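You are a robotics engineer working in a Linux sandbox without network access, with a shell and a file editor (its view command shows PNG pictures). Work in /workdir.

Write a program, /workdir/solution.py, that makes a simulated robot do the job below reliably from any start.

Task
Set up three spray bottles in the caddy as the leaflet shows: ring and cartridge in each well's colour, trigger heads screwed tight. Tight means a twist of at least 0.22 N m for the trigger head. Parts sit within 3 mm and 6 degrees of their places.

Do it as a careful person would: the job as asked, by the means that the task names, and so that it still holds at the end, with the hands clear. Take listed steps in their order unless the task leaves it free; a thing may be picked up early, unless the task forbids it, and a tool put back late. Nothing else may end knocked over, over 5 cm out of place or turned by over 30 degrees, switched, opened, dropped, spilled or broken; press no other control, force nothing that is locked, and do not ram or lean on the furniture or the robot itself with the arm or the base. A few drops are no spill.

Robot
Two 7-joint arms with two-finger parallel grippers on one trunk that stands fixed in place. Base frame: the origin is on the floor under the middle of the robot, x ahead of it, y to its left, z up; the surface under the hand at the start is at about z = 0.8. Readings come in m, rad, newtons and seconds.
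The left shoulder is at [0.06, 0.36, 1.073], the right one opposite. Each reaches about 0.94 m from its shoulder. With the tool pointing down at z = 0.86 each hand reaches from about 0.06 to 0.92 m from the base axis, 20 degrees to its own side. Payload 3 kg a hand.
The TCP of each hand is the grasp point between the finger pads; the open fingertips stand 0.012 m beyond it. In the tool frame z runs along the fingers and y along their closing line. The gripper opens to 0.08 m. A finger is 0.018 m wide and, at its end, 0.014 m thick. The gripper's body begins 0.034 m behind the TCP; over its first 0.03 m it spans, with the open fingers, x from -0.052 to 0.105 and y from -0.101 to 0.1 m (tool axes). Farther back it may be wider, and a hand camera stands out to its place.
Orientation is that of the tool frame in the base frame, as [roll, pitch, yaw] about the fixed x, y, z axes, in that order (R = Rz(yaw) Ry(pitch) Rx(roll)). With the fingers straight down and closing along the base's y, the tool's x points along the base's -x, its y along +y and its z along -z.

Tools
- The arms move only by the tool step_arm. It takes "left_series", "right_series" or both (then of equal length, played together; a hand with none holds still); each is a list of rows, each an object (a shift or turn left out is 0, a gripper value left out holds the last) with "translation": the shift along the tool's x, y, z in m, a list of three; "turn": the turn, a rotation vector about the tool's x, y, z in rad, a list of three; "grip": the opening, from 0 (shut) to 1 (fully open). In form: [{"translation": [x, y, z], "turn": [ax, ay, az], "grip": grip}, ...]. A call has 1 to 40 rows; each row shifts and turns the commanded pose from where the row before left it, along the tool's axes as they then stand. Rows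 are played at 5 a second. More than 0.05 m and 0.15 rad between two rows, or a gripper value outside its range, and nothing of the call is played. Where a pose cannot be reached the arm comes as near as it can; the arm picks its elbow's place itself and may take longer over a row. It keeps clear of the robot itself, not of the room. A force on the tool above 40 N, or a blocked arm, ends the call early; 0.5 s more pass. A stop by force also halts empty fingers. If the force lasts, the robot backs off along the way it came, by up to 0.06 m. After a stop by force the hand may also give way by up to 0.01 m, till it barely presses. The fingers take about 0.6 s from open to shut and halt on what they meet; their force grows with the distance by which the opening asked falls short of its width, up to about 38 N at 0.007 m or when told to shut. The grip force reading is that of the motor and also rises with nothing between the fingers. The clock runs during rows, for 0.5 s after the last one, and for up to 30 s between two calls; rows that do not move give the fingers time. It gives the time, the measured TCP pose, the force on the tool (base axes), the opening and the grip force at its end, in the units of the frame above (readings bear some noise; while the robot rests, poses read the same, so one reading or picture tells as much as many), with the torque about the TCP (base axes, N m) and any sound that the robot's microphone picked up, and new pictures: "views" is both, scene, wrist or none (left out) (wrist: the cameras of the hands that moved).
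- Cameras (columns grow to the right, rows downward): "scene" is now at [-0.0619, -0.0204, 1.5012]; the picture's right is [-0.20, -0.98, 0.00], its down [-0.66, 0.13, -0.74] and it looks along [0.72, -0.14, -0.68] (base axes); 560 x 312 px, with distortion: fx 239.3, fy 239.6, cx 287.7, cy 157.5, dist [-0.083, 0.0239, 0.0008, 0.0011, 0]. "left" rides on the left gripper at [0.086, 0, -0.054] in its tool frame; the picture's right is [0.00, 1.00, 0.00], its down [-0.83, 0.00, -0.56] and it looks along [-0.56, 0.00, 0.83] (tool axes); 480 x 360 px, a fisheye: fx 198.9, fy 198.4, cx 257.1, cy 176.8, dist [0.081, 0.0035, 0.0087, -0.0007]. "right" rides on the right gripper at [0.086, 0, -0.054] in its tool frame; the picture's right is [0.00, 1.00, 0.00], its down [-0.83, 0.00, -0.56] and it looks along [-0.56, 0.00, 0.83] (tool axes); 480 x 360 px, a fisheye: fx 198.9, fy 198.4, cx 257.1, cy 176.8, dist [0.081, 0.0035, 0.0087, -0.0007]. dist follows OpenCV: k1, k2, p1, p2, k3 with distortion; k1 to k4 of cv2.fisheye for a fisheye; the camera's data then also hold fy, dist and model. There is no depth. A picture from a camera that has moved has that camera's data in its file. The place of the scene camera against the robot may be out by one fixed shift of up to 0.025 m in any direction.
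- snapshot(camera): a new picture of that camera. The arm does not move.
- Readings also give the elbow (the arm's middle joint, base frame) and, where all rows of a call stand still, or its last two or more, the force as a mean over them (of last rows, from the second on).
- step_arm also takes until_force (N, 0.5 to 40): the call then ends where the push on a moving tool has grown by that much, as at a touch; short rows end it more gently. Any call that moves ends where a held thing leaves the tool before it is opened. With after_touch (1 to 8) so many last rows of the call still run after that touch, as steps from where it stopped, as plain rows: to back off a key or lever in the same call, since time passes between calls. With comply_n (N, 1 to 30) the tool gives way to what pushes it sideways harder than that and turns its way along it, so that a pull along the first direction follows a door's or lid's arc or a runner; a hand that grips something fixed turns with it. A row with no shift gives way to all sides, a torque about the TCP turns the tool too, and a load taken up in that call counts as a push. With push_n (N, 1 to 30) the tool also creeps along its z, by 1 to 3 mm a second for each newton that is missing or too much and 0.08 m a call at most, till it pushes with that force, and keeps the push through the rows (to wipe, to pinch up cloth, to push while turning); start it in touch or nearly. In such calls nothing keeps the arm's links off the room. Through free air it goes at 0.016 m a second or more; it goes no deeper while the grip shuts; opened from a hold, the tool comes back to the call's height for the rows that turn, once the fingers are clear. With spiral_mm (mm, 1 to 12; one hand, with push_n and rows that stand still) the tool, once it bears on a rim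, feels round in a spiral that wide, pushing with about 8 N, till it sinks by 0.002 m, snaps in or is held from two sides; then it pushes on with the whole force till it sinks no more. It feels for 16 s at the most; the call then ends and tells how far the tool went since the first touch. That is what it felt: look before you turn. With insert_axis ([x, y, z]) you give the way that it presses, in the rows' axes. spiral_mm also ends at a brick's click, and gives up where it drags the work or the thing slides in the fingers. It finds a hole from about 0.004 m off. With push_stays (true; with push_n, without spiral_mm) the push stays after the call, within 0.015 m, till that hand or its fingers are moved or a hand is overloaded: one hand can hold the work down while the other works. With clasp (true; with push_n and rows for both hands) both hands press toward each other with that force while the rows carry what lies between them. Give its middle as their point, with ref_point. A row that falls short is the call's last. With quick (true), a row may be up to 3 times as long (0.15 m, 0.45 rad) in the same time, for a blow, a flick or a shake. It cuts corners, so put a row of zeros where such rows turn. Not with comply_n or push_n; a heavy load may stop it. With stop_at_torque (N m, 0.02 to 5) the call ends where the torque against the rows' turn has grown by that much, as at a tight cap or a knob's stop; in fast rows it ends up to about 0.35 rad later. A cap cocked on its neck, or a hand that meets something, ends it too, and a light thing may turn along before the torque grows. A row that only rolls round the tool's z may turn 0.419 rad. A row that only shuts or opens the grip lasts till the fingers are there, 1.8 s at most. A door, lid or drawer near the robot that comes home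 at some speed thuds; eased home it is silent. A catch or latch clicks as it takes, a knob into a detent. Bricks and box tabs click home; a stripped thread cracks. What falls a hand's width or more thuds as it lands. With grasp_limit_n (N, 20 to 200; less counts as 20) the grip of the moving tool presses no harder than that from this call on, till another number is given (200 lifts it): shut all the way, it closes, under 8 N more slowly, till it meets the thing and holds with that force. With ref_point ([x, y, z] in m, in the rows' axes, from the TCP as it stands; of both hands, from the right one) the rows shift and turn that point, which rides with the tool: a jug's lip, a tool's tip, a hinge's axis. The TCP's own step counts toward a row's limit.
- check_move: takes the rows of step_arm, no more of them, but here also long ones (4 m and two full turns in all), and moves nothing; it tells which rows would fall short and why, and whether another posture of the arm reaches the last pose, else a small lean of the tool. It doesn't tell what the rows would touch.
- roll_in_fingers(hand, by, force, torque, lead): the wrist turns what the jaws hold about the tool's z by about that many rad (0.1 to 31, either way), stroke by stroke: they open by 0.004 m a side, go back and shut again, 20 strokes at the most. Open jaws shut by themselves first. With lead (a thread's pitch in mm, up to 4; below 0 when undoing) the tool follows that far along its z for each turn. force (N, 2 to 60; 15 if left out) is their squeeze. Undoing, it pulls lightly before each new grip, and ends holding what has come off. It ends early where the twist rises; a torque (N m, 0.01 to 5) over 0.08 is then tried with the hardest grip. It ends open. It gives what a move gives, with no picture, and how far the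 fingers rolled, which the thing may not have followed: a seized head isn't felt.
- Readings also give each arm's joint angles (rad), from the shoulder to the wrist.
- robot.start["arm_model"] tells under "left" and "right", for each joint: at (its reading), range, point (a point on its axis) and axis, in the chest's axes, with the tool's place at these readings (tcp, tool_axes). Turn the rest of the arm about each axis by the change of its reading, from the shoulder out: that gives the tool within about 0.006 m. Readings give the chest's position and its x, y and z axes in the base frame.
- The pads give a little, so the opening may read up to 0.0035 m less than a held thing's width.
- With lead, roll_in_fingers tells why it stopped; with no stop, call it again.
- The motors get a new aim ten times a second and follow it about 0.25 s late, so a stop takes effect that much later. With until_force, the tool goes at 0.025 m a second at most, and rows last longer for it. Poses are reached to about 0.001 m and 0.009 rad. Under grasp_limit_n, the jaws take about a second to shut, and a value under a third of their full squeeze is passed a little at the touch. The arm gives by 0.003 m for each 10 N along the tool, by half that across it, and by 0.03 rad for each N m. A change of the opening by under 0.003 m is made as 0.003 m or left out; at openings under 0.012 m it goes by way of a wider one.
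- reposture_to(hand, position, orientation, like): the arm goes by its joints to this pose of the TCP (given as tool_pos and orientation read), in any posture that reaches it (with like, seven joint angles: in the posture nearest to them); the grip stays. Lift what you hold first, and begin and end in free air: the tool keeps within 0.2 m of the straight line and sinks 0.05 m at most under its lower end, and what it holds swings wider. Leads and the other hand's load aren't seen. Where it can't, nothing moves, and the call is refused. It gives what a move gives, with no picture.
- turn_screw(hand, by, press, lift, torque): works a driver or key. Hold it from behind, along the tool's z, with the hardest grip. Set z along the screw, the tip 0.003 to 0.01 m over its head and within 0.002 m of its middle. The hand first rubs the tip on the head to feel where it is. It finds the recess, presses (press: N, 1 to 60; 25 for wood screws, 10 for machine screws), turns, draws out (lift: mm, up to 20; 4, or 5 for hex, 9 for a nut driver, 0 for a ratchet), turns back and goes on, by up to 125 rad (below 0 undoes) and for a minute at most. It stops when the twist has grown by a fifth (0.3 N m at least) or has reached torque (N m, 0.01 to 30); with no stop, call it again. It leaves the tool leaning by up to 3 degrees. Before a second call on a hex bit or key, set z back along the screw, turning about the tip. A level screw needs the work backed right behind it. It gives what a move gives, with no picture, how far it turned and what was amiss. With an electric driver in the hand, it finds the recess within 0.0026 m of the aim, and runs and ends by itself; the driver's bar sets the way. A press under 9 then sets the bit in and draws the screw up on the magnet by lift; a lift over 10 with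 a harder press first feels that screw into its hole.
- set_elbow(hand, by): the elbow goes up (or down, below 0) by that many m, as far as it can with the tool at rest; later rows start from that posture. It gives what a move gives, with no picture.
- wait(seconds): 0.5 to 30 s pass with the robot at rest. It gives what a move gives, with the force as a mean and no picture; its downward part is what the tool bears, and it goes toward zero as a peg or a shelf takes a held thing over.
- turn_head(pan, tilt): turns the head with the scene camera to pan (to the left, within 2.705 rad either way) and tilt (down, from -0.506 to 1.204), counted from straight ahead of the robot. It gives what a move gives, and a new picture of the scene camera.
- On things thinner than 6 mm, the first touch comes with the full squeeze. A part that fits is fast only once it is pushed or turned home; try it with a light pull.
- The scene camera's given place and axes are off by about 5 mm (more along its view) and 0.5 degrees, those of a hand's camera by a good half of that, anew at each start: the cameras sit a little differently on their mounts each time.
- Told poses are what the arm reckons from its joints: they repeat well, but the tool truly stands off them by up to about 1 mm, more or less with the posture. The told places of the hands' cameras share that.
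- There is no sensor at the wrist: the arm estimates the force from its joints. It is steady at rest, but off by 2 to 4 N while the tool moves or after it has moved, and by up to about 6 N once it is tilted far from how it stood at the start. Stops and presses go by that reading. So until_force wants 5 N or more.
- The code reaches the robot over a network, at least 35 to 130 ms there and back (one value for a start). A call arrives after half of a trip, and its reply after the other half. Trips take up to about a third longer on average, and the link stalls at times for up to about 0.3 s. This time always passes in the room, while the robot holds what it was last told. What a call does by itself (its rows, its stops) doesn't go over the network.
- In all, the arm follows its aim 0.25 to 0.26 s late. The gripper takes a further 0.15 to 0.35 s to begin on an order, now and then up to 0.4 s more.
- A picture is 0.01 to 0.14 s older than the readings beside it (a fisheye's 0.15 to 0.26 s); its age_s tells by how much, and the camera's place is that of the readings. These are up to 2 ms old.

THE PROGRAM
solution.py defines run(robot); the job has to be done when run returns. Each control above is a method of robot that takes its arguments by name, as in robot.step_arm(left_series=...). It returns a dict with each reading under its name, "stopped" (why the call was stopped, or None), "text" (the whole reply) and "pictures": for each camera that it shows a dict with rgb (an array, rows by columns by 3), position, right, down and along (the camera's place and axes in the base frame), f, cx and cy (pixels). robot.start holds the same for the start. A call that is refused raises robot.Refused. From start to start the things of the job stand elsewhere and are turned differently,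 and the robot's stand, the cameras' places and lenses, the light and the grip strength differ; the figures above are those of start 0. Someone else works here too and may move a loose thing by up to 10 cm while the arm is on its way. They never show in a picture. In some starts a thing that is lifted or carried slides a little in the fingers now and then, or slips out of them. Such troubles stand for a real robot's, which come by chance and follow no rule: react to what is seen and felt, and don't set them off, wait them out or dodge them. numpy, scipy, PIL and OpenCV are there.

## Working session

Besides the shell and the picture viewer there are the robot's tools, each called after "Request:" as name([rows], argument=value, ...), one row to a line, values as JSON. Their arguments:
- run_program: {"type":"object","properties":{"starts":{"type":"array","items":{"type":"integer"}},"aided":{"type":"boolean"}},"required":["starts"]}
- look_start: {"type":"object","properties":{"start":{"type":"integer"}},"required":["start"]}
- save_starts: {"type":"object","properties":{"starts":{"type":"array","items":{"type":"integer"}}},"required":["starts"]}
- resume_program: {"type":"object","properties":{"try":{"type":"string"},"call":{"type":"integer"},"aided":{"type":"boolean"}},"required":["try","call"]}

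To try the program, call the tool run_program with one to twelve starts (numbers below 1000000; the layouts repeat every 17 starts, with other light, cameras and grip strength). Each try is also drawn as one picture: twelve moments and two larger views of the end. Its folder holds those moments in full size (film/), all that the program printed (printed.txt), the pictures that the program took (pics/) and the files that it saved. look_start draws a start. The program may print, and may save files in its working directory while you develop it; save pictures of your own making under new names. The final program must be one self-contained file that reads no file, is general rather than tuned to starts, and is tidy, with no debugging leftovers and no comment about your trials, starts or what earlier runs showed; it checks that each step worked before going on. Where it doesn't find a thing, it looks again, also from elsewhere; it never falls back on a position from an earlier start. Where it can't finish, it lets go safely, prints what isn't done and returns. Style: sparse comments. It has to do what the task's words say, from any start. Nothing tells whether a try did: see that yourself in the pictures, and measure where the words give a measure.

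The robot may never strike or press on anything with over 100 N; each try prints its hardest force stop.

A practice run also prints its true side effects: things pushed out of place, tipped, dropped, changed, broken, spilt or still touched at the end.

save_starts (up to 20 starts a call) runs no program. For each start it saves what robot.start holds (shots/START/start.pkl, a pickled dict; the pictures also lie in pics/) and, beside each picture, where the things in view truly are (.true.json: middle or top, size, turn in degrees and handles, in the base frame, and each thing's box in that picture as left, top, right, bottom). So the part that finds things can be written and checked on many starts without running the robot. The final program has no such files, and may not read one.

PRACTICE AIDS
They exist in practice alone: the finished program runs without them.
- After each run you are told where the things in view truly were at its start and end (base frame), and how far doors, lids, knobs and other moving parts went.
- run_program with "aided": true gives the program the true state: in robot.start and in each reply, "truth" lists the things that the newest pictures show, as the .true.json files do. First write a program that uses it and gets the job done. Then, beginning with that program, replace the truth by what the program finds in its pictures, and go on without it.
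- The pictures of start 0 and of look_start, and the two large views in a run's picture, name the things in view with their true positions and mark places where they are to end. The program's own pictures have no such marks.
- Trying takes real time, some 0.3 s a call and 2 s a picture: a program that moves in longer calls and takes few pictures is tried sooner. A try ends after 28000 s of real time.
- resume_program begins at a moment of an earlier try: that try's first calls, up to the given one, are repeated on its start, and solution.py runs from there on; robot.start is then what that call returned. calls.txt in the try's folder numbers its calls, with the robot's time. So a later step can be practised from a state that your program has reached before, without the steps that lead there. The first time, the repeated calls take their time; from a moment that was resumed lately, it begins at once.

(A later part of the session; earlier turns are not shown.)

```bash
cd /workdir && cp -r src src_045 && cat src/a_geom.py src/b_vision.py
```

```text
"""Sets up three spray bottles in the caddy: bottles, rings, cartridges, then trigger heads."""
import copy
import itertools
import warnings

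import cv2
import numpy as np
from scipy.spatial import ConvexHull, cKDTree
from scipy.spatial.transform import Rotation

warnings.filterwarnings("ignore", "Gimbal lock")

MM = 0.001
DEG = np.pi / 180
X, Y, Z = np.eye(3)
COUNTER = 0.800
MAT = COUNTER + 12 * MM
COLOURS = ("red", "green", "blue")
PARTS = ("bottle", "ring", "cartridge", "head")
CHANNEL = {"red": 0, "green": 1, "blue": 2, "white": 3, "dark": 4}


# ---------------------------------------------------------------- poses

def pose(p=(0, 0, 0), R=np.eye(3)):
    T = np.eye(4)
    T[:3, :3], T[:3, 3] = R, p
    return T


def turn(axis, angle):
    """A turn about the axis, or a stack of them for a row of angles."""
    T = np.tile(np.eye(4), np.shape(angle) + (1, 1))
    T[..., :3, :3] = Rotation.from_rotvec(np.multiply.outer(angle, axis)).as_matrix()
    return T


def shift(axis, distance):
    steps = np.multiply.outer(distance, axis)
    T = np.tile(np.eye(4), steps.shape[:-1] + (1, 1))
    T[..., :3, 3] = steps
    return T


def twist(d):
    return pose(d[:3], Rotation.from_rotvec(d[3:]).as_matrix())


def inv(T):
    return np.linalg.inv(T)


def carry(T, points):
    return points @ T[..., :3, :3].swapaxes(-1, -2) + (T[:3, 3] if T.ndim == 2 else T[:, None, :3, 3])


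def unit(v):
    return v / np.maximum(np.linalg.norm(v, axis=-1, keepdims=True), 1e-12)


def rotvec(R):
    return Rotation.from_matrix(R).as_rotvec()


def heading(v):
    return np.arctan2(v[..., 1], v[..., 0])


def wrap(angle, period=2 * np.pi):
    return (angle + period / 2) % period - period / 2


def lean(T):
    return np.arccos(np.clip(T[..., 2, 2], -1, 1))


DOWN = turn(Y, np.pi)


# ---------------------------------------------------------------- shapes (given in mm)

def lathe(*profile, sides=24):
    a = np.arange(sides) * 2 * np.pi / sides
    return np.vstack([np.c_[r * np.cos(a), r * np.sin(a), np.full(sides, z)] for r, z in profile])


def block(x, y, z):
    return np.array(list(itertools.product(x, y, z)), float)


def slab(half, *outline):
    return np.array([(x, y, z) for x, z in outline for y in (-half, half)], float)


def rounded(half, r, z):
    a = (np.arange(16) - np.arange(16) // 4) * np.pi / 6
    corner = np.repeat([(1, 1), (-1, 1), (-1, -1), (1, -1)], 4, axis=0) * (half - r)
    return np.c_[corner + r * np.c_[np.cos(a), np.sin(a)], np.full(16, z)]


def square(half, x, y, z):
    return np.array([(x + a * half, y + b * half, z) for a, b in ((1, 1), (-1, 1), (-1, -1), (1, -1))])


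def along(a, b, step):
    n = max(1, int(round(np.linalg.norm(b - a) / step)))
    return a + (b - a) * ((np.arange(n) + 0.5) / n)[:, None]


class Piece:
    """A convex solid of one tone. Holes are outlines on its top face, darker than the face."""

    def __init__(self, points, tone, holes=(), creases=False, clear=False):
        self.hull = ConvexHull(points * MM)
        self.corners = self.hull.points[self.hull.vertices]
        self.planes = np.unique(np.round(self.hull.equations, 7), axis=0)
        self.centre = self.corners.mean(0)
        self.radius = np.linalg.norm(self.corners - self.centre, axis=1).max()
        self.tone, self.holes, self.creases, self.clear = tone, holes, creases, clear

    def edges(self, step):
        """Rows of point, tangent, the two face normals, the way out of the tone, crease flag."""
        hull = self.hull
        for i, near in enumerate(hull.neighbors):
            for k, j in enumerate(near):
                n1, n2 = hull.equations[i, :3], hull.equations[j, :3]
                if i < j and n1 @ n2 < 0.9999:
                    a, b = hull.points[np.delete(hull.simplices[i], k)]
                    for p in along(a, b, step):
                        yield np.r_[p, unit(b - a), n1, n2, unit(n1 + n2), self.creases and n1 @ n2 < 0.6]
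        for hole in self.holes:
            for a, b in zip(hole * MM, np.roll(hole, -1, 0) * MM):
                for p in along(a, b, step):
                    yield np.r_[p, unit(b - a), Z, -Z, np.cross(Z, unit(b - a)), 2]

    def skin(self, step):
        points = []
        for a, b, c in self.hull.points[self.hull.simplices]:
            n = int(max(np.linalg.norm(u - v) for u, v in ((a, b), (b, c), (c, a))) / step * 1.5) + 1
            i, j = np.triu_indices(n + 1)
            points.append(a + np.outer(i, b - a) / n + np.outer(j - i, c - a) / n)
        points = np.vstack([self.corners] + points)
        return points[np.unique(np.floor(points / step), axis=0, return_index=True)[1]]

    def depth(self, points):
        return -(points @ self.planes[:, :3].T + self.planes[:, 3]).max(-1)

    def hides(self, eye, points, near=1.2 * MM):
        """Whether the lines from the points to the eye pass through the solid."""
        height = points @ self.planes[:, :3].T + self.planes[:, 3]
        slope = unit(eye - points) @ self.planes[:, :3].T
        with np.errstate(divide="ignore", invalid="ignore"):
            t = -(height + 0.1 * MM) / slope
        enter = np.where(slope < 0, t, -np.inf).max(1)
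        leave = np.where(slope >= 0, t, np.inf).min(1)
        return (leave > enter) & (leave > near) & (enter < np.linalg.norm(eye - points, axis=1))


class Shape:
    def __init__(self, pieces, step):
        self.pieces = pieces
        rows = []
        for piece in pieces:
            own = np.array([np.r_[row, CHANNEL.get(piece.tone, -1)] for row in piece.edges(step * MM)])
            for other in pieces:
                if other is not piece and other.tone == piece.tone:
                    own = own[other.depth(own[:, :3]) < -0.3 * MM]
            rows.append(own)
        rows = np.vstack(rows)
        self.point, self.tangent, self.face1, self.face2, self.out = rows[:, :15].reshape(-1, 5, 3).swapaxes(0, 1)
        self.mark, self.channel = rows[:, 15].astype(int), rows[:, 16].astype(int)
        self.corners = np.vstack([piece.corners for piece in pieces])
        self.centre = (self.corners.min(0) + self.corners.max(0)) / 2
        self.radius = np.linalg.norm(self.corners - self.centre, axis=1).max()
        self.middle = np.average([p.centre for p in pieces], 0, [p.hull.volume for p in pieces])
        self.opaque = not any(piece.clear for piece in pieces)
        self.enough = 0.5 if self.opaque else 0.38
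        self.skin = np.vstack([piece.skin(max(4, min(step, 8)) * MM) for piece in pieces if piece.radius < 0.3])

    def only(self, chosen):
        """Keeps the chosen edge samples."""
        for name in ("point", "tangent", "face1", "face2", "out", "mark", "channel"):
            setattr(self, name, getattr(self, name)[chosen])
        return self

    def hides(self, eye, points):
        hidden = np.zeros(len(points), bool)
        ray = unit(eye - points)
        for piece in self.pieces:
            close = np.linalg.norm(np.cross(piece.centre - points, ray), axis=1) < piece.radius
            if close.any() and not piece.clear:
                hidden[close] |= piece.hides(eye, points[close])
        return hidden

    def outline(self, eye):
        """The edge samples seen from the eye, and which of them border the tone."""
        one, other = (np.sum((eye - self.point) * face, 1) > 0 for face in (self.face1, self.face2))
        rim = np.where(self.mark == 2, one, one != other)
        seen = np.flatnonzero(rim | (one & other & (self.mark == 1)))
        seen = seen[~self.hides(eye, self.point[seen] + np.outer(self.mark[seen] == 2, 1.5 * MM * Z))]
        return seen, rim[seen]


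def ring_shape(colour):
    wall = lathe((14.7, 0), (21.7, 0), (14.7, 12.4), (21.7, 12)).reshape(4, 24, 3)
    return Shape([Piece(wall[:, [k - 2, k - 1, k]].reshape(-1, 3), colour, creases=True) for k in range(0, 24, 2)], 3.5)


def cartridge_shape(colour):
    return Shape([Piece(lathe((8.9, 0), (10.6, 1), (10.6, 46.8)), colour),
                  Piece(lathe((13.6, 46.8), (13.6, 48.6)), "white", holes=[lathe((3, 47.2), sides=12)])], 3)


def post_pieces(foot):
    return [Piece(lathe((7.9, 0), (7.9, 101), sides=16) + foot, "grey"),
            Piece(lathe((13.9, 101), (13.9, 113), sides=16) + foot, "grey", creases=True,
                  holes=[lathe((3.8, 113), sides=12) + foot])]


def pads_shape():
    """The outer edges of the open fingers' dark pads, in the tool frame."""
    shape = Shape([Piece(block((-9.4, 9.7), (41 * side, 48.8 * side), (-5.1, 8.7)), "dark") for side in (-1, 1)], 1.5)
    return shape.only(abs(shape.point[:, 1]) > 42 * MM)


POSTS = [np.array([115, y, 0]) for y in (-120, 0, 120)]
WELLS = [np.array([0, y, 39.2]) for y in (100, 0, -100)]
SHAPES = {
    "bottle": Shape([
        Piece(np.vstack([rounded(24.7, 9.3, 0), rounded(24.7, 9.3, 83.4), rounded(23.6, 8.2, 84.5)]),
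              "glass", clear=True),
        Piece(lathe((18, 85.1), (18, 85.6)), "white"),
        Piece(lathe((13.4, 85.1), (13.8, 115.2)), "white", holes=[lathe((11.4, 115.2))])], 4),
    "head": Shape([
        Piece(lathe((1.9, 0), (1.9, 93.3), sides=12), "white"),
        Piece(lathe((17.8, 93.3), (17.8, 111.5)), "white"),
        Piece(lathe((11.6, 111.5), (11.6, 133)), "white"),
        Piece(slab(9.1, (-24.5, 139.6), (-23, 143.6), (-15.4, 151.3), (-8.1, 152.3), (37.2, 154.6), (37.4, 137.7),
                   (12.6, 130.5), (-14.1, 130.7)), "white"),
        Piece(block((37, 50.6), (-6.1, 6.1), (140.2, 152.2)), "grey"),
        Piece(slab(4.7, (23.9, 137.8), (35.4, 137.8), (49, 106), (44.2, 104.6)), "grey")], 4),
    "caddy": Shape([Piece(block((-36, 36), (-144.9, 144.9), (0, 39.2)), "white", creases=True,
                          holes=[square(26, *well) for well in WELLS])], 7),
    "board": Shape([Piece(block((-157.5, 157.5), (-387.4, 387.4), (-0.5, 0)), "dark")]
                   + [piece for post in POSTS for piece in post_pieces(post)], 14),
    "leaflet": Shape([Piece(slab(208, (-96, 2), (51, 2), (55, 267)), "grey", creases=True),
                      Piece(block((-96, 98), (-208, 208), (0, 2)), "grey")], 12),
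    "post": Shape(post_pieces(np.zeros(3))[1:], 2),
    "tube": Shape([Piece(lathe((1.9, 0), (1.9, 93.3)), "grey")], 2),
    "pads": pads_shape(),
}
SHAPES["held head"] = Shape([Piece(lathe((17.8, 93.3), (17.8, 111.5), sides=48), "grey", creases=True)]
                            + SHAPES["head"].pieces[2:], 4)
SHAPES["tube"].only(SHAPES["tube"].point[:, 2] < 30 * MM)
SHAPES["board"].skin = MM * np.vstack([lathe(*((14, z) for z in np.linspace(4, 114, 15)), (7, 114), sides=14) + post
                                       for post in POSTS])
for _colour in COLOURS:
    SHAPES[_colour + " ring"] = ring_shape(_colour)
    SHAPES[_colour + " cartridge"] = cartridge_shape(_colour)


class Body:
    def __init__(self, name, T):
        self.name, self.T, self.shape = name, T, SHAPES[name]
        self.kind = name.split()[-1]
        self.views, self.score, self.moves, self.failed = [], 0.0, 0, []

    @property
    def centre(self):
        return carry(self.T, self.shape.centre)

    @property
    def skin(self):
        return carry(self.T, self.shape.skin)

    def at(self, T):
        return Body(self.name, T)

    def hides(self, eye, points):
        back = inv(self.T)
        return self.shape.hides(carry(back, eye), carry(back, points))


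# ---------------------------------------------------------------- pictures

def hand_pieces(opening):
    pieces = [Piece(block((-20.5, 20.5), (-104, 104), (-110, -35)), "grey")]
    gap = opening / MM / 2
    for side in (-1, 1):
        tip = block((-10.5, 10.5), (gap - 0.5, gap + 15), (-6, 14))
        root = block((-14, 14), (gap + 6, gap + 30), (-36, -20))
        pieces.append(Piece(np.vstack([tip, root]) * (1, side, 1), "grey"))
    return pieces


def camera_pose(picture):
    axes = np.c_[picture["right"], picture["down"], picture["along"]]
    return pose(picture["position"], Rotation.from_matrix(axes).as_matrix())


class View:
    """A picture of a hand's fisheye, which sits at `seat` on the tool; its views share the correction `mount`."""

    def __init__(self, picture, tool, opening, seat, mount):
        self.told, self.tool, self.mount = tool @ seat, tool, mount
        self.focus = np.array([picture["f"], picture["fy"]])
        self.middle = np.array([picture["cx"], picture["cy"]])
        self.dist = np.r_[np.asarray(picture["dist"])[::-1], 1]
        self.raw = np.asarray(picture["rgb"])
        self.opening = opening
        self.mask()
        self.develop(self.raw.astype(np.float32))

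    def mask(self):
        """Marks the pixels that the hand leaves free."""
        size = self.raw.shape
        v, u = np.mgrid[1.5:size[0]:4, 1.5:size[1]:4]
        flat = (np.c_[u.ravel(), v.ravel()] - self.middle) / self.focus
        table = np.linspace(0, 1.4, 100)
        angle = np.interp(np.linalg.norm(flat, axis=1), table * np.polyval(self.dist, table ** 2), table)
        in_tool = inv(self.tool) @ self.T
        far = carry(in_tool, np.c_[unit(flat) * np.sin(angle)[:, None], np.cos(angle)])
        free = angle < 62 * DEG
        for piece in hand_pieces(self.opening):
            free &= ~piece.hides(in_tool[:3, 3], far)
        free = cv2.resize(free.reshape(u.shape).astype(np.float32), size[1::-1])
        free[:3], free[-3:], free[:, :3], free[:, -3:] = 0, 0, 0, 0
        self.valid = (free > 0.9).astype(np.float32)

    def develop(self, rgb):
        pixels = rgb[self.valid > 0]
        grey = pixels[np.ptp(pixels, axis=1) < 0.25 * pixels.max(1)]
        rgb = rgb / grey.mean(0)
        rgb /= np.percentile(rgb.mean(2)[self.valid > 0], 92)
        self.rgb = cv2.GaussianBlur(rgb, (0, 0), 0.6).astype(np.float32)
        low, middle, high = np.moveaxis(np.sort(self.rgb, 2), 2, 0)
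        hues = np.clip(2.5 * (self.rgb - middle[..., None]) / (high[..., None] + 0.15) - 0.15, 0, 1)
        self.tones = np.dstack([hues, np.minimum(low, 1.3), 1 - np.minimum(high, 1.0)])
        steps = np.linalg.norm(self.rgb[:, 1:] - self.rgb[:, :-1], axis=2)
        self.grain = np.percentile(steps[self.valid[:, 1:] > 0], 35)

    @property
    def T(self):
        return self.told @ twist(self.mount)

    def project(self, points):
        T = self.T
        q = (points - T[:3, 3]) @ T[:3, :3]
        r = np.hypot(q[..., 0], q[..., 1]) + 1e-9
        angle = np.minimum(np.arctan2(r, q[..., 2]), 1.5)
        return q[..., :2] * (angle * np.polyval(self.dist, angle ** 2) / r)[..., None] * self.focus + self.middle


def pad_view(views):
    """The mean of one camera's views with open fingers: it shows the pads against an even ground."""
    mean = copy.copy(views[0])
    mean.develop(np.mean([view.raw for view in views], 0, np.float32))
    mean.valid = np.ones_like(mean.valid)
    return mean


def sample(image, uv, how=cv2.INTER_LINEAR):
    return cv2.remap(image, uv.astype(np.float32), None, how)


class Edges:
    """Where a body's edges should lie in a view, and where the picture has them."""

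    def __init__(self, body, view, reach, others=()):
        shape, eye = body.shape, view.T[:3, 3]
        seen, rim = shape.outline(carry(inv(body.T), eye))
        self.total = len(seen)
        points = carry(body.T, shape.point[seen])
        uv = view.project(points)
        keep = sample(view.valid, uv[:, None])[:, 0] > 0.99 if len(seen) else np.zeros(0, bool)
        for other in others:
            if keep.any() and np.linalg.norm(np.cross(other.centre - eye, unit(body.centre - eye))) < (
                    other.shape.radius + shape.radius):
                keep[keep] = ~other.hides(eye, points[keep])
        self.count = keep.sum()
        if self.count < 6:
            self.count = 0
            return
        seen, rim, uv, self.points = seen[keep], rim[keep], uv[keep], points[keep]
        slope = (view.project(self.points[:, None] + 1e-5 * np.eye(3)) - uv[:, None]) / 1e-5
        run, out = (np.einsum("ni,nij->nj", v[seen] @ body.T[:3, :3].T, slope) for v in (shape.tangent, shape.out))
        self.length = np.linalg.norm(run, axis=1) / np.linalg.norm(slope, axis=(1, 2)) * np.sqrt(2)
        run = unit(run)
        normal = run[:, ::-1] * (1, -1)
        normal *= np.where(np.sum(normal * out, 1) < 0, -1, 1)[:, None]
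        self.slope = np.einsum("nij,nj->ni", slope, normal)
        self.uv, self.normal = uv, normal
        self.trace(view, run, np.where(rim, shape.channel[seen], -1), reach)

    def trace(self, view, run, channel, reach):
        steps = np.arange(-np.ceil(reach) - 1.5, np.ceil(reach) + 1.6, 0.5)
        line = self.uv[:, None] + steps[:, None] * self.normal[:, None]
        rgb = sum(sample(view.rgb, line + s * run[:, None], cv2.INTER_CUBIC) for s in (-1, 0, 1)) / 3
        strength = np.linalg.norm(rgb[:, 2:] - rgb[:, :-2], axis=2)
        tones = np.dstack([sample(view.tones[..., :4], line), sample(view.tones[..., 4], line)])
        tone = tones[np.arange(self.count), :, channel]
        falls = (tone[:, :-2] > tone[:, 2:]) | (channel < 0)[:, None]
        rows, steps = np.arange(self.count), steps[2:-2]
        inner = strength[:, 1:-1]
        peak = (inner >= strength[:, :-2]) & (inner > strength[:, 2:])
        merit = peak * np.where(falls[:, 1:-1], 1, np.where(channel < 3, 0.05, 0.2)[:, None])
        merit = merit * np.sqrt(inner) * np.exp(-0.7 * (steps / reach) ** 2)
        best = merit.argmax(1)
        a, b, c = (strength[rows, best + k] for k in range(3))
        self.miss = steps[best] + 0.25 * (a - c) / np.minimum(a - 2 * b + c, -1e-6)
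        self.trust = (merit[rows, best] > 0) * b ** 2 / (b ** 2 + (2.5 * view.grain) ** 2) * np.minimum(self.length, 1)
        self.trust *= np.where(falls[rows, best + 1], 1, np.where(channel < 3, 0.05, 0.5))


def in_view(body, views, others=()):
    """The share of the body's edges that lie in a view, summed over the views."""
    return sum(edges.count / max(edges.total, 1) for edges in (Edges(body, view, 1, others) for view in views))


def support(body, views, others=(), within=0.9):
    """The share of the body's visible edges that the pictures bear out, within so many pixels."""
    found = expected = 0.0
    for view in views:
        edges = Edges(body, view, 3, others)
        if edges.count:
            weight = 1 / np.linalg.norm(body.centre - view.T[:3, 3]) ** 2
            found += weight * np.sum(edges.trust * np.exp(-(edges.miss / within) ** 2))
            expected += weight * np.minimum(edges.length, 1).sum()
    return found / expected if expected else 0.0


FLAT = np.array([20 * MM, 20 * MM, 0.1 * MM, 0.05 * DEG, 0.05 * DEG, 20 * DEG])
FREE = np.array([20 * MM, 20 * MM, 10 * MM, 15 * DEG, 15 * DEG, 20 * DEG])
MOUNT = np.array([2 * MM, 2 * MM, 3.5 * MM, 0.25 * DEG, 0.25 * DEG, 0.25 * DEG])
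PAD_WEIGHT = 30  # the pads ride with the camera, so their edges are free of the arm's errors
COARSE, FINE = (6, 5, 4, 3, 2, 2, 1.5), (3, 2, 2, 1.5)


def fit(bodies, views, slack, reaches=COARSE, others=(), frame=None, pad_views=()):
    """Moves the bodies, and the mounts of the pad views' cameras, till the edges match the pictures.

    The slack tells how far a body may shift and turn, about the frame's origin and axes.
    """
    mounts = [view.mount for view in pad_views]
    size = 6 * (len(bodies) + len(mounts))
    spread = np.r_[np.broadcast_to(slack, (len(bodies), 6)).ravel(), np.tile(MOUNT, len(mounts))]
    frames = [pose(body.centre) if frame is None else frame for body in bodies]
    begin = [body.T for body in bodies]
    state = np.r_[np.zeros(6 * len(bodies)), np.ravel(mounts)]
    for reach in reaches:
        sights = [(Edges(body, view, reach, [b for b in (*bodies, *others) if b is not body]), view,
                   [(i, frames[i] @ pose(state[6 * i:6 * i + 3]), 1)])
                  for (i, body), view in itertools.product(enumerate(bodies), views)]
        sights += [(Edges(Body("pads", view.tool), view, 1.5 * reach), view, []) for view in pad_views]
        blocks = []
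        for edges, view, pivots in sights:
            if not edges.count:
                continue
            J = np.zeros((edges.count, size))
            pivots += [(len(bodies) + k, view.T, -1) for k, mount in enumerate(mounts) if mount is view.mount]
            for k, F, sign in pivots:
                lever = np.cross(edges.points - F[:3, 3], edges.slope)
                J[:, 6 * k:6 * k + 6] = sign * np.c_[edges.slope @ F[:3, :3], lever @ F[:3, :3]]
            blocks.append((J, edges.miss, edges.trust * (PAD_WEIGHT if view in pad_views else 1)))
        if not blocks:
            return
        J, miss, trust = (np.concatenate(part) for part in zip(*blocks))
        step = np.zeros(size)
        for scale in (reach, reach / 2, reach / 3):
            weight = trust / (1 + ((miss - J @ step) / scale) ** 2) ** 2 / (0.25 * reach + 0.4) ** 2
            step = np.linalg.solve((J.T * weight) @ J + np.diag(spread ** -2),
                                   J.T @ (weight * miss) - state / spread ** 2)
        state += step
        for i, body in enumerate(bodies):
            body.T = frames[i] @ twist(state[6 * i:6 * i + 6]) @ inv(frames[i]) @ begin[i]
        for mount, value in zip(mounts, state[6 * len(bodies):].reshape(-1, 6)):
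            mount[:] = value
```

```bash
cd /workdir && cat src/c_search.py src/d_arm.py src/f_rig.py
```

```text
# ---------------------------------------------------------------- finding things

CELL, LEVEL = 2.5 * MM, 4 * MM
LYING = {"bottle": 90, "cartridge": 86, "head": 101}


class Mosaic:
    """The views laid over each other on level planes: five tones and the doubled edge angle."""

    def __init__(self, views, low, high):
        self.views, self.low, self.levels = views, np.asarray(low[:2]), {}
        self.size = 4 * np.ceil((np.asarray(high[:2]) - self.low) / CELL / 4).astype(int)

    def level(self, k):
        if k not in self.levels:
            i, j = np.mgrid[1.5:self.size[0]:4, 1.5:self.size[1]:4]
            points = np.dstack([self.low[0] + CELL * i, self.low[1] + CELL * j, np.full(i.shape, k * LEVEL)])
            total, weights = 0.0, 1.0
            for view in self.views:
                near = np.linalg.norm(points - view.T[:3, 3], axis=2, keepdims=True) ** -4
                fine = cv2.resize(np.dstack([view.project(points), near]).astype(np.float32), None, fx=4, fy=4)
                uv = fine[..., :2]
                weight = fine[..., 2] * cv2.erode(sample(view.valid, uv), None)
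                rgb = sample(view.rgb, uv)
                gx, gy = (cv2.Sobel(rgb, -1, *order, scale=0.125) for order in ((0, 1), (1, 0)))
                xx, yy, xy = (cv2.transform(product, np.ones((1, 3))) for product in (gx * gx, gy * gy, gx * gy))
                edge = np.dstack([xx - yy, 2 * xy]) / (xx + yy + np.float32(2 * view.grain) ** 2)[..., None]
                total = total + weight[..., None] * np.dstack([sample(view.tones, uv), edge])
                weights = weights + weight
            mean = cv2.GaussianBlur(total / weights[..., None], (0, 0), 0.8)
            self.levels[k] = np.ascontiguousarray(np.moveaxis(mean, 2, 0))
        return self.levels[k]

    def gather(self, points, channel, weights):
        """The weighted sum of a channel over the points, moved from the origin to each cell."""
        cells, index = np.unique(np.round(points / (CELL, CELL, LEVEL)).astype(int), axis=0, return_inverse=True)
        total = np.zeros(self.size, np.float32)
        nx, ny = self.size
        for (i, j, k), weight in zip(cells, np.bincount(index.ravel(), weights).astype(np.float32)):
            total[max(-i, 0):nx - max(i, 0), max(-j, 0):ny - max(j, 0)] += (
                weight * self.level(k)[channel, max(i, 0):nx + min(i, 0), max(j, 0):ny + min(j, 0)])
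        return total

    def mean(self, points, channel):
        points = points[::len(points) // 30 + 1]
        return self.gather(points, channel, np.ones(len(points)) / len(points)) if len(points) else 0.0

    def match(self, body):
        shape, R = body.shape, body.T[:3, :3]
        bulk = np.linalg.norm(shape.point - shape.middle, axis=1) < (65 * MM if body.kind == "head" else 1)
        seen, rim = shape.outline(carry(inv(body.T), body.centre + Z))
        seen, rim = seen[bulk[seen]], rim[bulk[seen]]
        run = shape.tangent[seen] @ R.T
        across = unit(np.cross(run, Z))
        across *= np.sign(np.sum(across * (shape.out[seen] @ R.T), 1))[:, None]
        points, angle = carry(body.T, shape.point[seen]), 2 * heading(across)
        flat = np.linalg.norm(run[:, :2], axis=1)
        flat /= flat.sum()
        score = self.gather(points, 5, flat * np.cos(angle)) + self.gather(points, 6, flat * np.sin(angle))
        inside = carry(body.T, shape.point - 2 * MM * shape.out)
        for channel in sorted(set(shape.channel) - {-1}, reverse=True) if shape.opaque else ():
            own = self.mean(inside[bulk & (shape.channel == channel)], channel)
            score += own - self.mean((points + 5 * MM * across)[rim & (shape.channel[seen] == channel)], channel)
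            if channel < len(COLOURS):
                score *= np.minimum(4 * own, 1)
        return score

    def peaks(self, name, poses, count, allowed=None):
        """The best matches of the named thing, lying in one of the poses."""
        scores = np.array([self.match(Body(name, T)) for T in poses])
        attitudes = np.array([np.r_[T[:3, 2], T[2, :3]] for T in poses])
        places = self.low + CELL * np.dstack(np.indices(self.size))
        if allowed is not None:
            scores[:, ~allowed(places)] = -np.inf
        found = []
        for _ in range(count):
            k, i, j = np.unravel_index(scores.argmax(), scores.shape)
            found.append(Body(name, pose(np.r_[places[i, j], 0]) @ poses[k]))
            alike = np.linalg.norm(attitudes - attitudes[k], axis=1) < 0.6
            scores[alike, max(i - 8, 0):i + 9, max(j - 8, 0):j + 9] = -np.inf
        return found


def resting(name, tipped, floor, yaws):
    """Poses of a thing with its middle over the origin and its lowest point on the floor (degrees)."""
    shape, poses = SHAPES[name], []
    for side in (-90, 90) if name == "head" else (0,):
        attitude = turn(Y, tipped * DEG) @ turn(Z, side * DEG)
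        x, y, _ = carry(attitude, shape.middle)
        T = pose((-x, -y, floor - carry(attitude, shape.corners)[:, 2].min())) @ attitude
        poses += [turn(Z, yaw * DEG) @ T for yaw in yaws]
    return poses


def rests(name, usual):
    """Groups of poses in which a part usually lies, or else may lie."""
    def tipped(angle, floor, step):
        return resting(name, angle, floor, range(0, 360, step))

    kind = name.split()[-1]
    if usual:
        return [tipped(LYING["head"], MAT, 12) if kind == "head" else
                resting(name, 0, MAT, range(0, 90, 15) if kind == "bottle" else [0])]
    if kind == "ring":
        return [tipped(0, COUNTER, 360) + tipped(28, COUNTER, 45)]
    if kind == "cartridge":
        return [tipped(86, COUNTER, 20) + tipped(86, MAT, 20), tipped(180, MAT, 360) + tipped(0, COUNTER, 360)]
    if kind == "bottle":
        return [tipped(20, COUNTER, 30), tipped(90, COUNTER, 12), tipped(90, MAT, 12)]
    return [tipped(101, MAT, 12), tipped(89, COUNTER, 12) + tipped(101, COUNTER, 12), tipped(114, COUNTER, 12)]


def nearest_views(body, views, count=5):
    def worth(view):
        uv = view.project(carry(body.T, body.shape.point[::7]))
        return sample(view.valid, uv[:, None]).mean() / np.linalg.norm(body.centre - view.T[:3, 3]) ** 2

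    return sorted((view for view in views if worth(view) > 1), key=worth, reverse=True)[:count]


def overlap(a, b):
    if np.linalg.norm(a.centre - b.centre) > a.shape.radius + b.shape.radius:
        return False
    points = carry(inv(b.T) @ a.T, np.array([piece.centre for piece in a.shape.pieces] + [a.shape.middle]))
    return any((piece.depth(points) > 0).any() for piece in b.shape.pieces)


def settle(body, views, others, reaches=COARSE):
    """Fits a loose part freely, and then flat on the mat if the pictures allow that."""
    body.views = nearest_views(body, views)
    fit([body], body.views, FREE, reaches, others)
    body.score = support(body, body.views, others)
    if body.kind != "head" and lean(body.T) < 14 * DEG and abs(body.T[2, 3] - MAT) < 6 * MM:
        flat = body.at(pose(np.r_[body.centre[:2], MAT]) @ turn(Z, heading(body.T[:3, 0])))
        fit([flat], body.views, FLAT, FINE, others)
        score = support(flat, body.views, others)
        if score > body.score - 0.05:
            body.T, body.score = flat.T, score


def polish(body, views, others):
    """Fits a part that does not stand flat again from turned poses, and keeps the best."""
    def attempt(poses):
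        for other in map(body.at, poses):
            settle(other, views, others)
            if other.score > body.score + 0.01:
                body.T, body.score, body.views = other.T, other.score, other.views

    if body.kind == "head":
        attempt(body.T @ turn(Z, DEG * np.array([180, 150, 210])))
    if lean(body.T) > 1 * DEG:
        about, angle = pose(carry(body.T, body.shape.middle)), (10 if body.kind == "head" else 22) * DEG
        attempt([about @ turn(axis, angle) @ inv(about) @ body.T for axis in np.vstack([np.eye(3), -np.eye(3)])])


def search(names, views, known, board, around=None):
    """Finds as many of the named parts as it can; also gives the best of the rejected guesses."""
    def allowed(places):
        local = (places - board.T[:2, 3]) @ board.T[:2, :2]
        free = (abs(local[..., 0]) < 0.215) & (abs(local[..., 1]) < 0.56)
        for body in known + found:
            if body.kind in PARTS:
                free &= np.linalg.norm(places - carry(body.T, body.shape.middle)[:2], axis=2) > 22 * MM
        return free

    def fits_in(body):
        return body.name in missing and not any(
            overlap(body, other) or other.kind in PARTS and overlap(other, body) for other in known + found)

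    middle, span = (board.T[:3, 3], (0.27, 0.6, 0)) if around is None else (around, (0.2, 0.2, 0))
    mosaic = Mosaic(views, middle - span, middle + span)
    missing, found, candidates = list(names), [], []
    for usual in (True, False):
        for name in sorted(set(missing)):
            for poses in rests(name, usual):
                for body in mosaic.peaks(name, poses, missing.count(name) + (2 if usual else 4), allowed):
                    if fits_in(body):
                        settle(body, views, known + found)
                        candidates.append(body)
        candidates.sort(key=lambda body: -body.score)
        for body in candidates:
            if body.score > body.shape.enough + 0.12 * usual and fits_in(body):
                polish(body, views, known + found)
                found.append(body)
                missing.remove(body.name)
    return found, [body for body in candidates if fits_in(body)]


def locate(body, views, others=(), yaws=range(-40, 41, 4), anew=False):
    """Fits the caddy or the board, searching around its pose if it is not there. Tells if it was found."""
    def guesses():
        if not anew:
            yield body.at(body.T)
        if yaws:
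            poses = [pose(MAT * Z, body.T[:3, :3]) @ turn(Z, yaw * DEG) for yaw in yaws]
            span = 0.22 + body.shape.radius
            yield from Mosaic(views, body.T[:3, 3] - span, body.T[:3, 3] + span).peaks(body.name, poses, 4)

    for guess in guesses():
        fit([guess], views, FLAT, COARSE, others)
        if support(guess, views, others) > body.shape.enough and in_view(guess, views, others) > 0.3:
            body.T = guess.T
            return True
    return False


def locate_leaflet(board, views):
    guesses = [Body("leaflet", board.T @ pose((x, y, COUNTER - MAT)) @ turn(Z, yaw * DEG))
               for x in (-0.04, 0, 0.04) for y in (0.62, 0.65, 0.68) for yaw in (-12, -4, 4, 12)]
    for guess in guesses:
        fit([guess], views, 3 * FLAT, (20, 14, 9, 6, 4))
        guess.score = support(guess, views)
    return max(guesses, key=lambda guess: guess.score)


def read_labels(caddy, views):
    """Turns the caddy's frame so that the labels lie at its -x, and gives the colour of each well."""
    patch, readings = block((-33, -31, -29), range(-14, 15, 2), [0]), []
    for T in (caddy.T, caddy.T @ turn(Z, np.pi)):
        tints = np.zeros((len(WELLS), len(COLOURS)))
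        for view, (k, well) in itertools.product(views, enumerate(WELLS)):
            uv = view.project(carry(T, (patch + well) * MM))[:, None]
            tints[k] += (sample(view.tones[..., :3], uv)[:, 0] * sample(view.valid, uv)).mean(0) / len(views)
        readings += [(tints[range(3), order].min(), T, order) for order in itertools.permutations(range(3))]
    tint, caddy.T, order = max(readings, key=lambda reading: reading[0])
    return [COLOURS[k] for k in order] if tint > 0.02 else None


# ---------------------------------------------------------------- arms and room

class Arm:
    HOME = np.array([0, 0, 0, 1.9, 0, 1.25, -0.78])
    STIFF = np.array([1, 0.3, 2, 0.3, 0.4, 0.3, 0.1])

    def __init__(self, side, start):
        model = start["arm_model"][side]
        chest = pose(start["chest position"], np.transpose(start["chest axes"]))
        self.side, self.mount = side, np.zeros(6)
        self.zero, (self.low, self.high) = np.array(model["at"]), np.transpose(model["range"])
        self.low[3] = max(self.low[3], 0.5)  # short of the straight elbow
        self.points = carry(chest, np.array(model["point"]))
        self.axes = unit(np.array(model["axis"]) @ chest[:3, :3].T)
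        self.tool = chest @ pose(model["tcp"], Rotation.from_matrix(np.transpose(model["tool_axes"])).as_matrix())
        self.shoulder = self.points[1]
        self.parked = pose((0.3, np.sign(self.shoulder[1]) * 0.45, 1.25)) @ DOWN
        self.parked_joints = self.solve(self.parked[None])[0][0]
        self.twin = self.spine(self.parked_joints[None])[0] * (1, -1, 1)  # the other arm, parked

    def forward(self, q):
        """Tool poses, joint axes and joint places for rows of joint angles."""
        T = np.tile(np.eye(4), (len(q), 1, 1))
        R, axes, points = T[:, :3, :3], [], []
        for axis, point, angle in zip(self.axes, self.points, (q - self.zero).T[..., None, None]):
            axes.append(R @ axis)
            points.append(R @ point + T[:, :3, 3])
            K = np.cross(np.eye(3), axis)
            R[:] = R @ (np.eye(3) + np.sin(angle) * K + (1 - np.cos(angle)) * (K @ K))
            T[:, :3, 3] = points[-1] - R @ point
        return T @ self.tool, np.stack(axes, 1), np.stack(points, 1)

    def spine(self, q):
        """Points along the forearm and the wrist, and last the middle of the hand."""
        T, _, joints = self.forward(q)
        forearm = [joints[:, 3] + share * (joints[:, 5] - joints[:, 3]) for share in (0, 0.4, 0.7, 1)]
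        return np.stack(forearm + [T[:, :3, 3] - back * T[:, :3, 2] for back in (0.21, 0.07)], 1)

    def inverse(self, T, q, rounds=30, pull=0.2):
        """Joint angles near q for the poses, and how far they fall short."""
        for left in range(rounds, 0, -1):
            now, axes, points = self.forward(q)
            error = np.c_[(T - now)[:, :3, 3], 0.2 * rotvec(T[:, :3, :3] @ now[:, :3, :3].swapaxes(1, 2))]
            Jt = np.concatenate([np.cross(axes, now[:, None, :3, 3] - points), 0.2 * axes], 2)
            J = Jt.swapaxes(1, 2)
            ease = np.maximum(self.low + 0.4 - q, 0) - np.maximum(q - self.high + 0.4, 0)
            drift = (pull * (left > 6) * (self.STIFF * (self.HOME - q) + 4 * ease))[..., None]
            step = (drift + Jt @ np.linalg.solve(J @ Jt + 2e-4 * np.eye(6), error[..., None] - J @ drift))[..., 0]
            step /= np.maximum(1, abs(step).max(1, keepdims=True) / 0.5)
            q = np.clip(q + step, self.low + 0.06, self.high - 0.06)
        return q, np.linalg.norm(error, axis=1)

    def spare_reach(self, T):
        """How much farther the wrist could get from the shoulder with the tool at each pose."""
        local = carry(inv(T), self.shoulder[None])[:, 0]
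        return 0.717 - np.hypot(np.hypot(local[:, 0], local[:, 1]) - 0.088, local[:, 2] + 0.21)

    def strain(self, q):
        room = np.minimum(q - self.low, self.high - q)
        return np.sum(self.STIFF * (q - self.HOME) ** 2 + 30 * np.maximum(0.4 - room, 0) ** 2, -1)

    def solve(self, T):
        """The easiest posture for each pose, and its strain (infinite if out of reach)."""
        goals, q = np.repeat(T, 3, 0), np.tile(self.HOME, (3 * len(T), 1))
        q[:, 0] = heading(goals[:, :3, 3] - self.shoulder)
        q[:, 4] = np.tile((0, 1.6, -1.6), len(T))
        roll = heading((inv(self.forward(q)[0]) @ goals)[:, :3, 0])
        q[:, 6] += wrap(roll)
        q, error = self.inverse(goals, q)
        strain = np.where(error < 0.5 * MM, self.strain(q), np.inf).reshape(-1, 3)
        return q.reshape(-1, 3, 7)[np.arange(len(T)), strain.argmin(1)], strain.min(1)


def box_gaps(points, boxes, corners=itertools.repeat(0.0)):
    """Signed distance from each point to the nearest of the boxes, whose upright edges may be rounded."""
    gaps = np.full(points.shape[:-1], np.inf, points.dtype)
    for box, radius in zip(boxes.astype(points.dtype), corners):
        x, y, z = (np.maximum(low - points[..., k], points[..., k] - high) for k, (low, high) in enumerate(box))
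        gaps = np.minimum(gaps, beyond(beyond(x + radius, y + radius) - radius, z))
    return gaps


def beyond(a, b):
    return np.sqrt(np.maximum(a, 0) ** 2 + np.maximum(b, 0) ** 2) + np.minimum(np.maximum(a, b), 0)


# Tool frame: palm, its bulge in two steps, flange, plug, camera, boom, wrist, knob. A finger counts y from its pad.
HAND = MM * np.array([[(-18.5, 18.5), (-104, 104), (-104, -35)], [(-25.5, 25.5), (-104, 0), (-92, -70)],
                      [(-32, 32), (-104, 0), (-140, -92)], [(-32.5, 32.5), (-45, 50), (-105, -88)],
                      [(-54, 0), (-16, 16), (-82, -47)], [(72, 113), (-18, 18), (-85, -47)],
                      [(20, 100), (-14, 14), (-102, -70)], [(-45, 45), (-45, 45), (-215, -105)],
                      [(0, 80), (0, 80), (-158, -112)]])
HAND_CORNERS = [radius * MM for radius in (6, 6, 10, 32, 4, 2, 2, 45, 28)]
FINGER = MM * np.array([[(-9, 9), (0, 14.5), (-7.5, 12)], [(-10, 10), (0, 20), (-14, -7.5)],
                        [(-11, 11), (3, 26), (-35, -14)]])
# Board frame: what the hands may come close to, and the walls, shelf and stored things that they keep off.
FLOORS = np.array([[(-0.2, 1), (-1, 2), (-1, COUNTER - MAT)], [(-0.16, 0.16), (-0.39, 0.39), (-1, 0)]])
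KEEP_OFF = MM * np.array([
    [(-999, 999), (-999, -620), (-99, 999)], [(440, 999), (-999, 999), (-99, 999)],
    [(250, 999), (-999, 999), (590, 999)], [(226, 999), (-999, 999), (-99, 24)],
    [(210, 999), (0, 280), (-99, 52)], [(205, 999), (-430, -340), (-99, 72)],
    [(245, 999), (300, 999), (-99, 150)], [(290, 999), (140, 290), (-99, 300)],
    [(335, 999), (-999, 999), (-99, 300)], [(140, 999), (500, 999), (-99, 150)]])
FAR = 25 * MM


def hand_gaps(points, T, opening, sweep=0.0, far=14 * MM):
    """The least distance of the hand at each pose from the points; sweep adds its way in along z."""
    hand, finger = HAND.copy(), FINGER.copy()
    hand[:, 2, 0] -= sweep
    finger[:, 2, 0] -= sweep
    half, gaps = np.broadcast_to(opening, len(T)) / 2, np.full(len(T), far)
    for k in range(0, len(T), 24):
        rows = np.arange(k, min(k + 24, len(T)))
        middles = T[rows, :3, 3] - 0.08 * T[rows, :3, 2]
        near = points[((points > middles.min(0) - 0.16) & (points < middles.max(0) + 0.16)).all(1)]
        back = inv(T[rows]).astype(np.float32)
        x, y, z = (back[:, :3, :3] @ near.T.astype(np.float32) + back[:, :3, 3:]).swapaxes(0, 1)
        pad = abs(y) - half[rows, None].astype(np.float32)
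        by_hand = (z < far - 35 * MM) & (abs(y) < 104 * MM + far) & (abs(x - 30 * MM) < 84 * MM + far)
        by_finger = (z < far + 12 * MM) & (abs(x) < 11 * MM + far) & (abs(pad - 13 * MM) < 13 * MM + far)
        for close, across, boxes, corners in ((by_hand, y, hand, HAND_CORNERS), (by_finger, pad, finger, (0, 0, 0))):
            counts = close.sum(1)
            if counts.any():
                found = box_gaps(np.array([x[close], across[close], z[close]]).T, boxes, corners)
                hit = rows[counts > 0]
                gaps[hit] = np.minimum(gaps[hit], np.minimum.reduceat(found, (counts.cumsum() - counts)[counts > 0]))
    return gaps


class World:
    """What stands in the way: the given bodies and the room around the board."""

    def __init__(self, board, bodies, zones=(), give=0.0):
        self.back, self.bodies, self.zones = inv(board.T), [board, *bodies], np.array([*KEEP_OFF, *zones])
        self.zones[self.zones[:, 2, 1] < 0.1] += give * np.array([(1, 0), (1, -1), (0, -0.5)])
        self.points = np.vstack([body.skin for body in self.bodies])
        self.tree = cKDTree(self.points)

    def room_gaps(self, T, opening):
        """Distances of the hand from the floors and from the zones."""
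        hand, finger = (np.vstack([block(*box) for box in boxes]) for boxes in (HAND, FINGER))
        finger = finger + np.broadcast_to(opening, len(T))[:, None, None] * Y / 2
        corners = np.hstack([np.tile(hand, (len(T), 1, 1)), finger, finger * (1, -1, 1)])
        corners = carry(self.back @ T, corners).astype(np.float32)
        floors = box_gaps(corners, FLOORS)
        floors[:, :len(hand)] -= 3 * MM
        return floors.min(1), box_gaps(corners, self.zones).min(1)

    def arm_gaps(self, arm, q):
        """The least distance of the arm from anything, the other arm included."""
        spine = arm.spine(q)
        room = box_gaps(carry(self.back, spine[:, :-1]), np.vstack([FLOORS, self.zones]))
        things = self.tree.query(spine[:, :-1], distance_upper_bound=0.1)[0]
        twin = np.linalg.norm(spine[:, :, None] - arm.twin, axis=-1).min((1, 2)) - 0.22
        return np.minimum(np.minimum(room, things).min(1) - 62 * MM, np.minimum(twin, FAR))

    def load_gaps(self, points):
        """For each row of points, the least distances from the room and from the bodies; below 0 inside them."""
        room = box_gaps(carry(self.back, points), np.vstack([FLOORS, self.zones])).min(1) + 4 * MM
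        gaps, low, high = np.full(len(points), FAR), points.min(1) - FAR, points.max(1) + FAR
        for body in self.bodies:
            for piece in body.shape.pieces:
                corners = carry(body.T, piece.corners)
                rows = np.flatnonzero(((high > corners.min(0)) & (low < corners.max(0))).all(1))
                if len(rows) and piece.radius < 0.3:
                    near = (points[rows] > corners.min(0) - FAR) & (points[rows] < corners.max(0) + FAR)
                    row, k = np.nonzero(near.all(2))
                    np.minimum.at(gaps, rows[row], -piece.depth(carry(inv(body.T), points[rows[row], k])))
        return np.array([room, gaps])

    def gaps(self, T, opening):
        """The least distance of the hand from anything; the fingers may come closer to the floors."""
        floors, zones = self.room_gaps(T, opening)
        return np.min([floors + 3 * MM, zones, hand_gaps(self.points, T, opening, far=FAR)], 0)


# ---------------------------------------------------------------- the robot

class Trouble(Exception):
    """A step did not go as planned."""


def rows_between(begin, end, step, angle=0.12):
    way, spin = end[:3, 3] - begin[:3, 3], rotvec(begin[:3, :3].T @ end[:3, :3])
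    n = int(max(np.linalg.norm(way) / step, np.linalg.norm(spin) / angle)) + 1
    axes = [begin[:3, :3] @ Rotation.from_rotvec(spin * k / n).as_matrix() for k in range(n)]
    return [{"translation": (way @ R / n).tolist(), "turn": (spin / n).tolist()} for R in axes]


def apart(a, b):
    """Distance and angle between two poses."""
    return np.linalg.norm(a[:3, 3] - b[:3, 3]), np.linalg.norm(rotvec(a[:3, :3].T @ b[:3, :3]))


def within(a, b, distance, angle):
    return bool(np.all(np.array(apart(a, b)) < (distance, angle)))


class Rig:
    """The robot's controls and its latest readings."""
    SPAN = 80 * MM

    def __init__(self, robot):
        self.robot, self.now = robot, robot.start
        self.arms = [Arm(side, robot.start) for side in ("right", "left")]
        self.seats = {arm: inv(self.tool(arm)) @ camera_pose(robot.start["pictures"][arm.side]) for arm in self.arms}

    def read(self, arm, name):
        return np.array(self.now[f"{arm.side}_{name}"])

    def tool(self, arm):
        return pose(self.read(arm, "tool_pos"), Rotation.from_euler("xyz", self.read(arm, "orientation")).as_matrix())

    def joints(self, arm):
        return self.read(arm, "joint angles")

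    def width(self, arm):
        return float(self.read(arm, "gripper_width"))

    def play(self, arm, rows, **options):
        """Plays the rows; tells why they were stopped, if they were."""
        for k in range(0, len(rows), 40):
            self.now = self.robot.step_arm(**{arm.side + "_series": rows[k:k + 40]}, **options)
            if self.now["stopped"]:
                return self.now["stopped"]
        return None

    def slide(self, arm, poses, steps=40 * MM, **options):
        """Moves the tool straight from pose to pose, in rows as long as the steps."""
        legs = zip([self.tool(arm), *poses], poses, np.broadcast_to(steps, len(poses)))
        return self.play(arm, [row for leg in legs for row in rows_between(*leg)], **options)

    def grip(self, arm, opening):
        if abs(self.width(arm) - opening) > 2 * MM:
            self.play(arm, [{"grip": float(opening / self.SPAN)}])

    def shut(self, arm):
        """Shuts the fingers, again if a jolt has halted them."""
        if all(self.play(arm, [{"grip": 0.0}]) for _ in range(3)):
            raise Trouble(f"the {arm.side} fingers cannot shut")

    def swing(self, arm, q, T=None):
        """Goes straight through joint space to the posture, whose exact pose may be given."""
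        begin = self.joints(arm)
        goal, length = arm.forward(q[None])[0][0] if T is None else T, abs(q - begin).max()
        if length < 1.8 and self.reposture(arm, q, goal):
            stopped = self.now["stopped"]
        elif length < 0.4:
            stopped = self.slide(arm, [*arm.forward(np.linspace(begin, q, 5)[1:-1])[0], goal], until_force=15)
            stopped = stopped or not within(self.tool(arm), goal, 8 * MM, 3 * DEG) and "it falls short"
        else:
            self.swing(arm, (begin + q) / 2)
            return self.swing(arm, q, T)
        if stopped:
            raise Trouble(f"the {arm.side} arm did not get there ({stopped})")

    def reposture(self, arm, q, T):
        try:
            self.now = self.robot.reposture_to(hand=arm.side, position=T[:3, 3].tolist(), like=q.tolist(),
                                               orientation=Rotation.from_matrix(T[:3, :3]).as_euler("xyz").tolist())
        except self.robot.Refused:
            return False
        return True

    def pause(self, seconds):
        self.now = self.robot.wait(seconds=seconds)

    def look(self, arm):
        self.pause(0.5)
        picture = self.robot.snapshot(camera=arm.side)["pictures"][arm.side]
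        return View(picture, self.tool(arm), self.width(arm), self.seats[arm], arm.mount)
```

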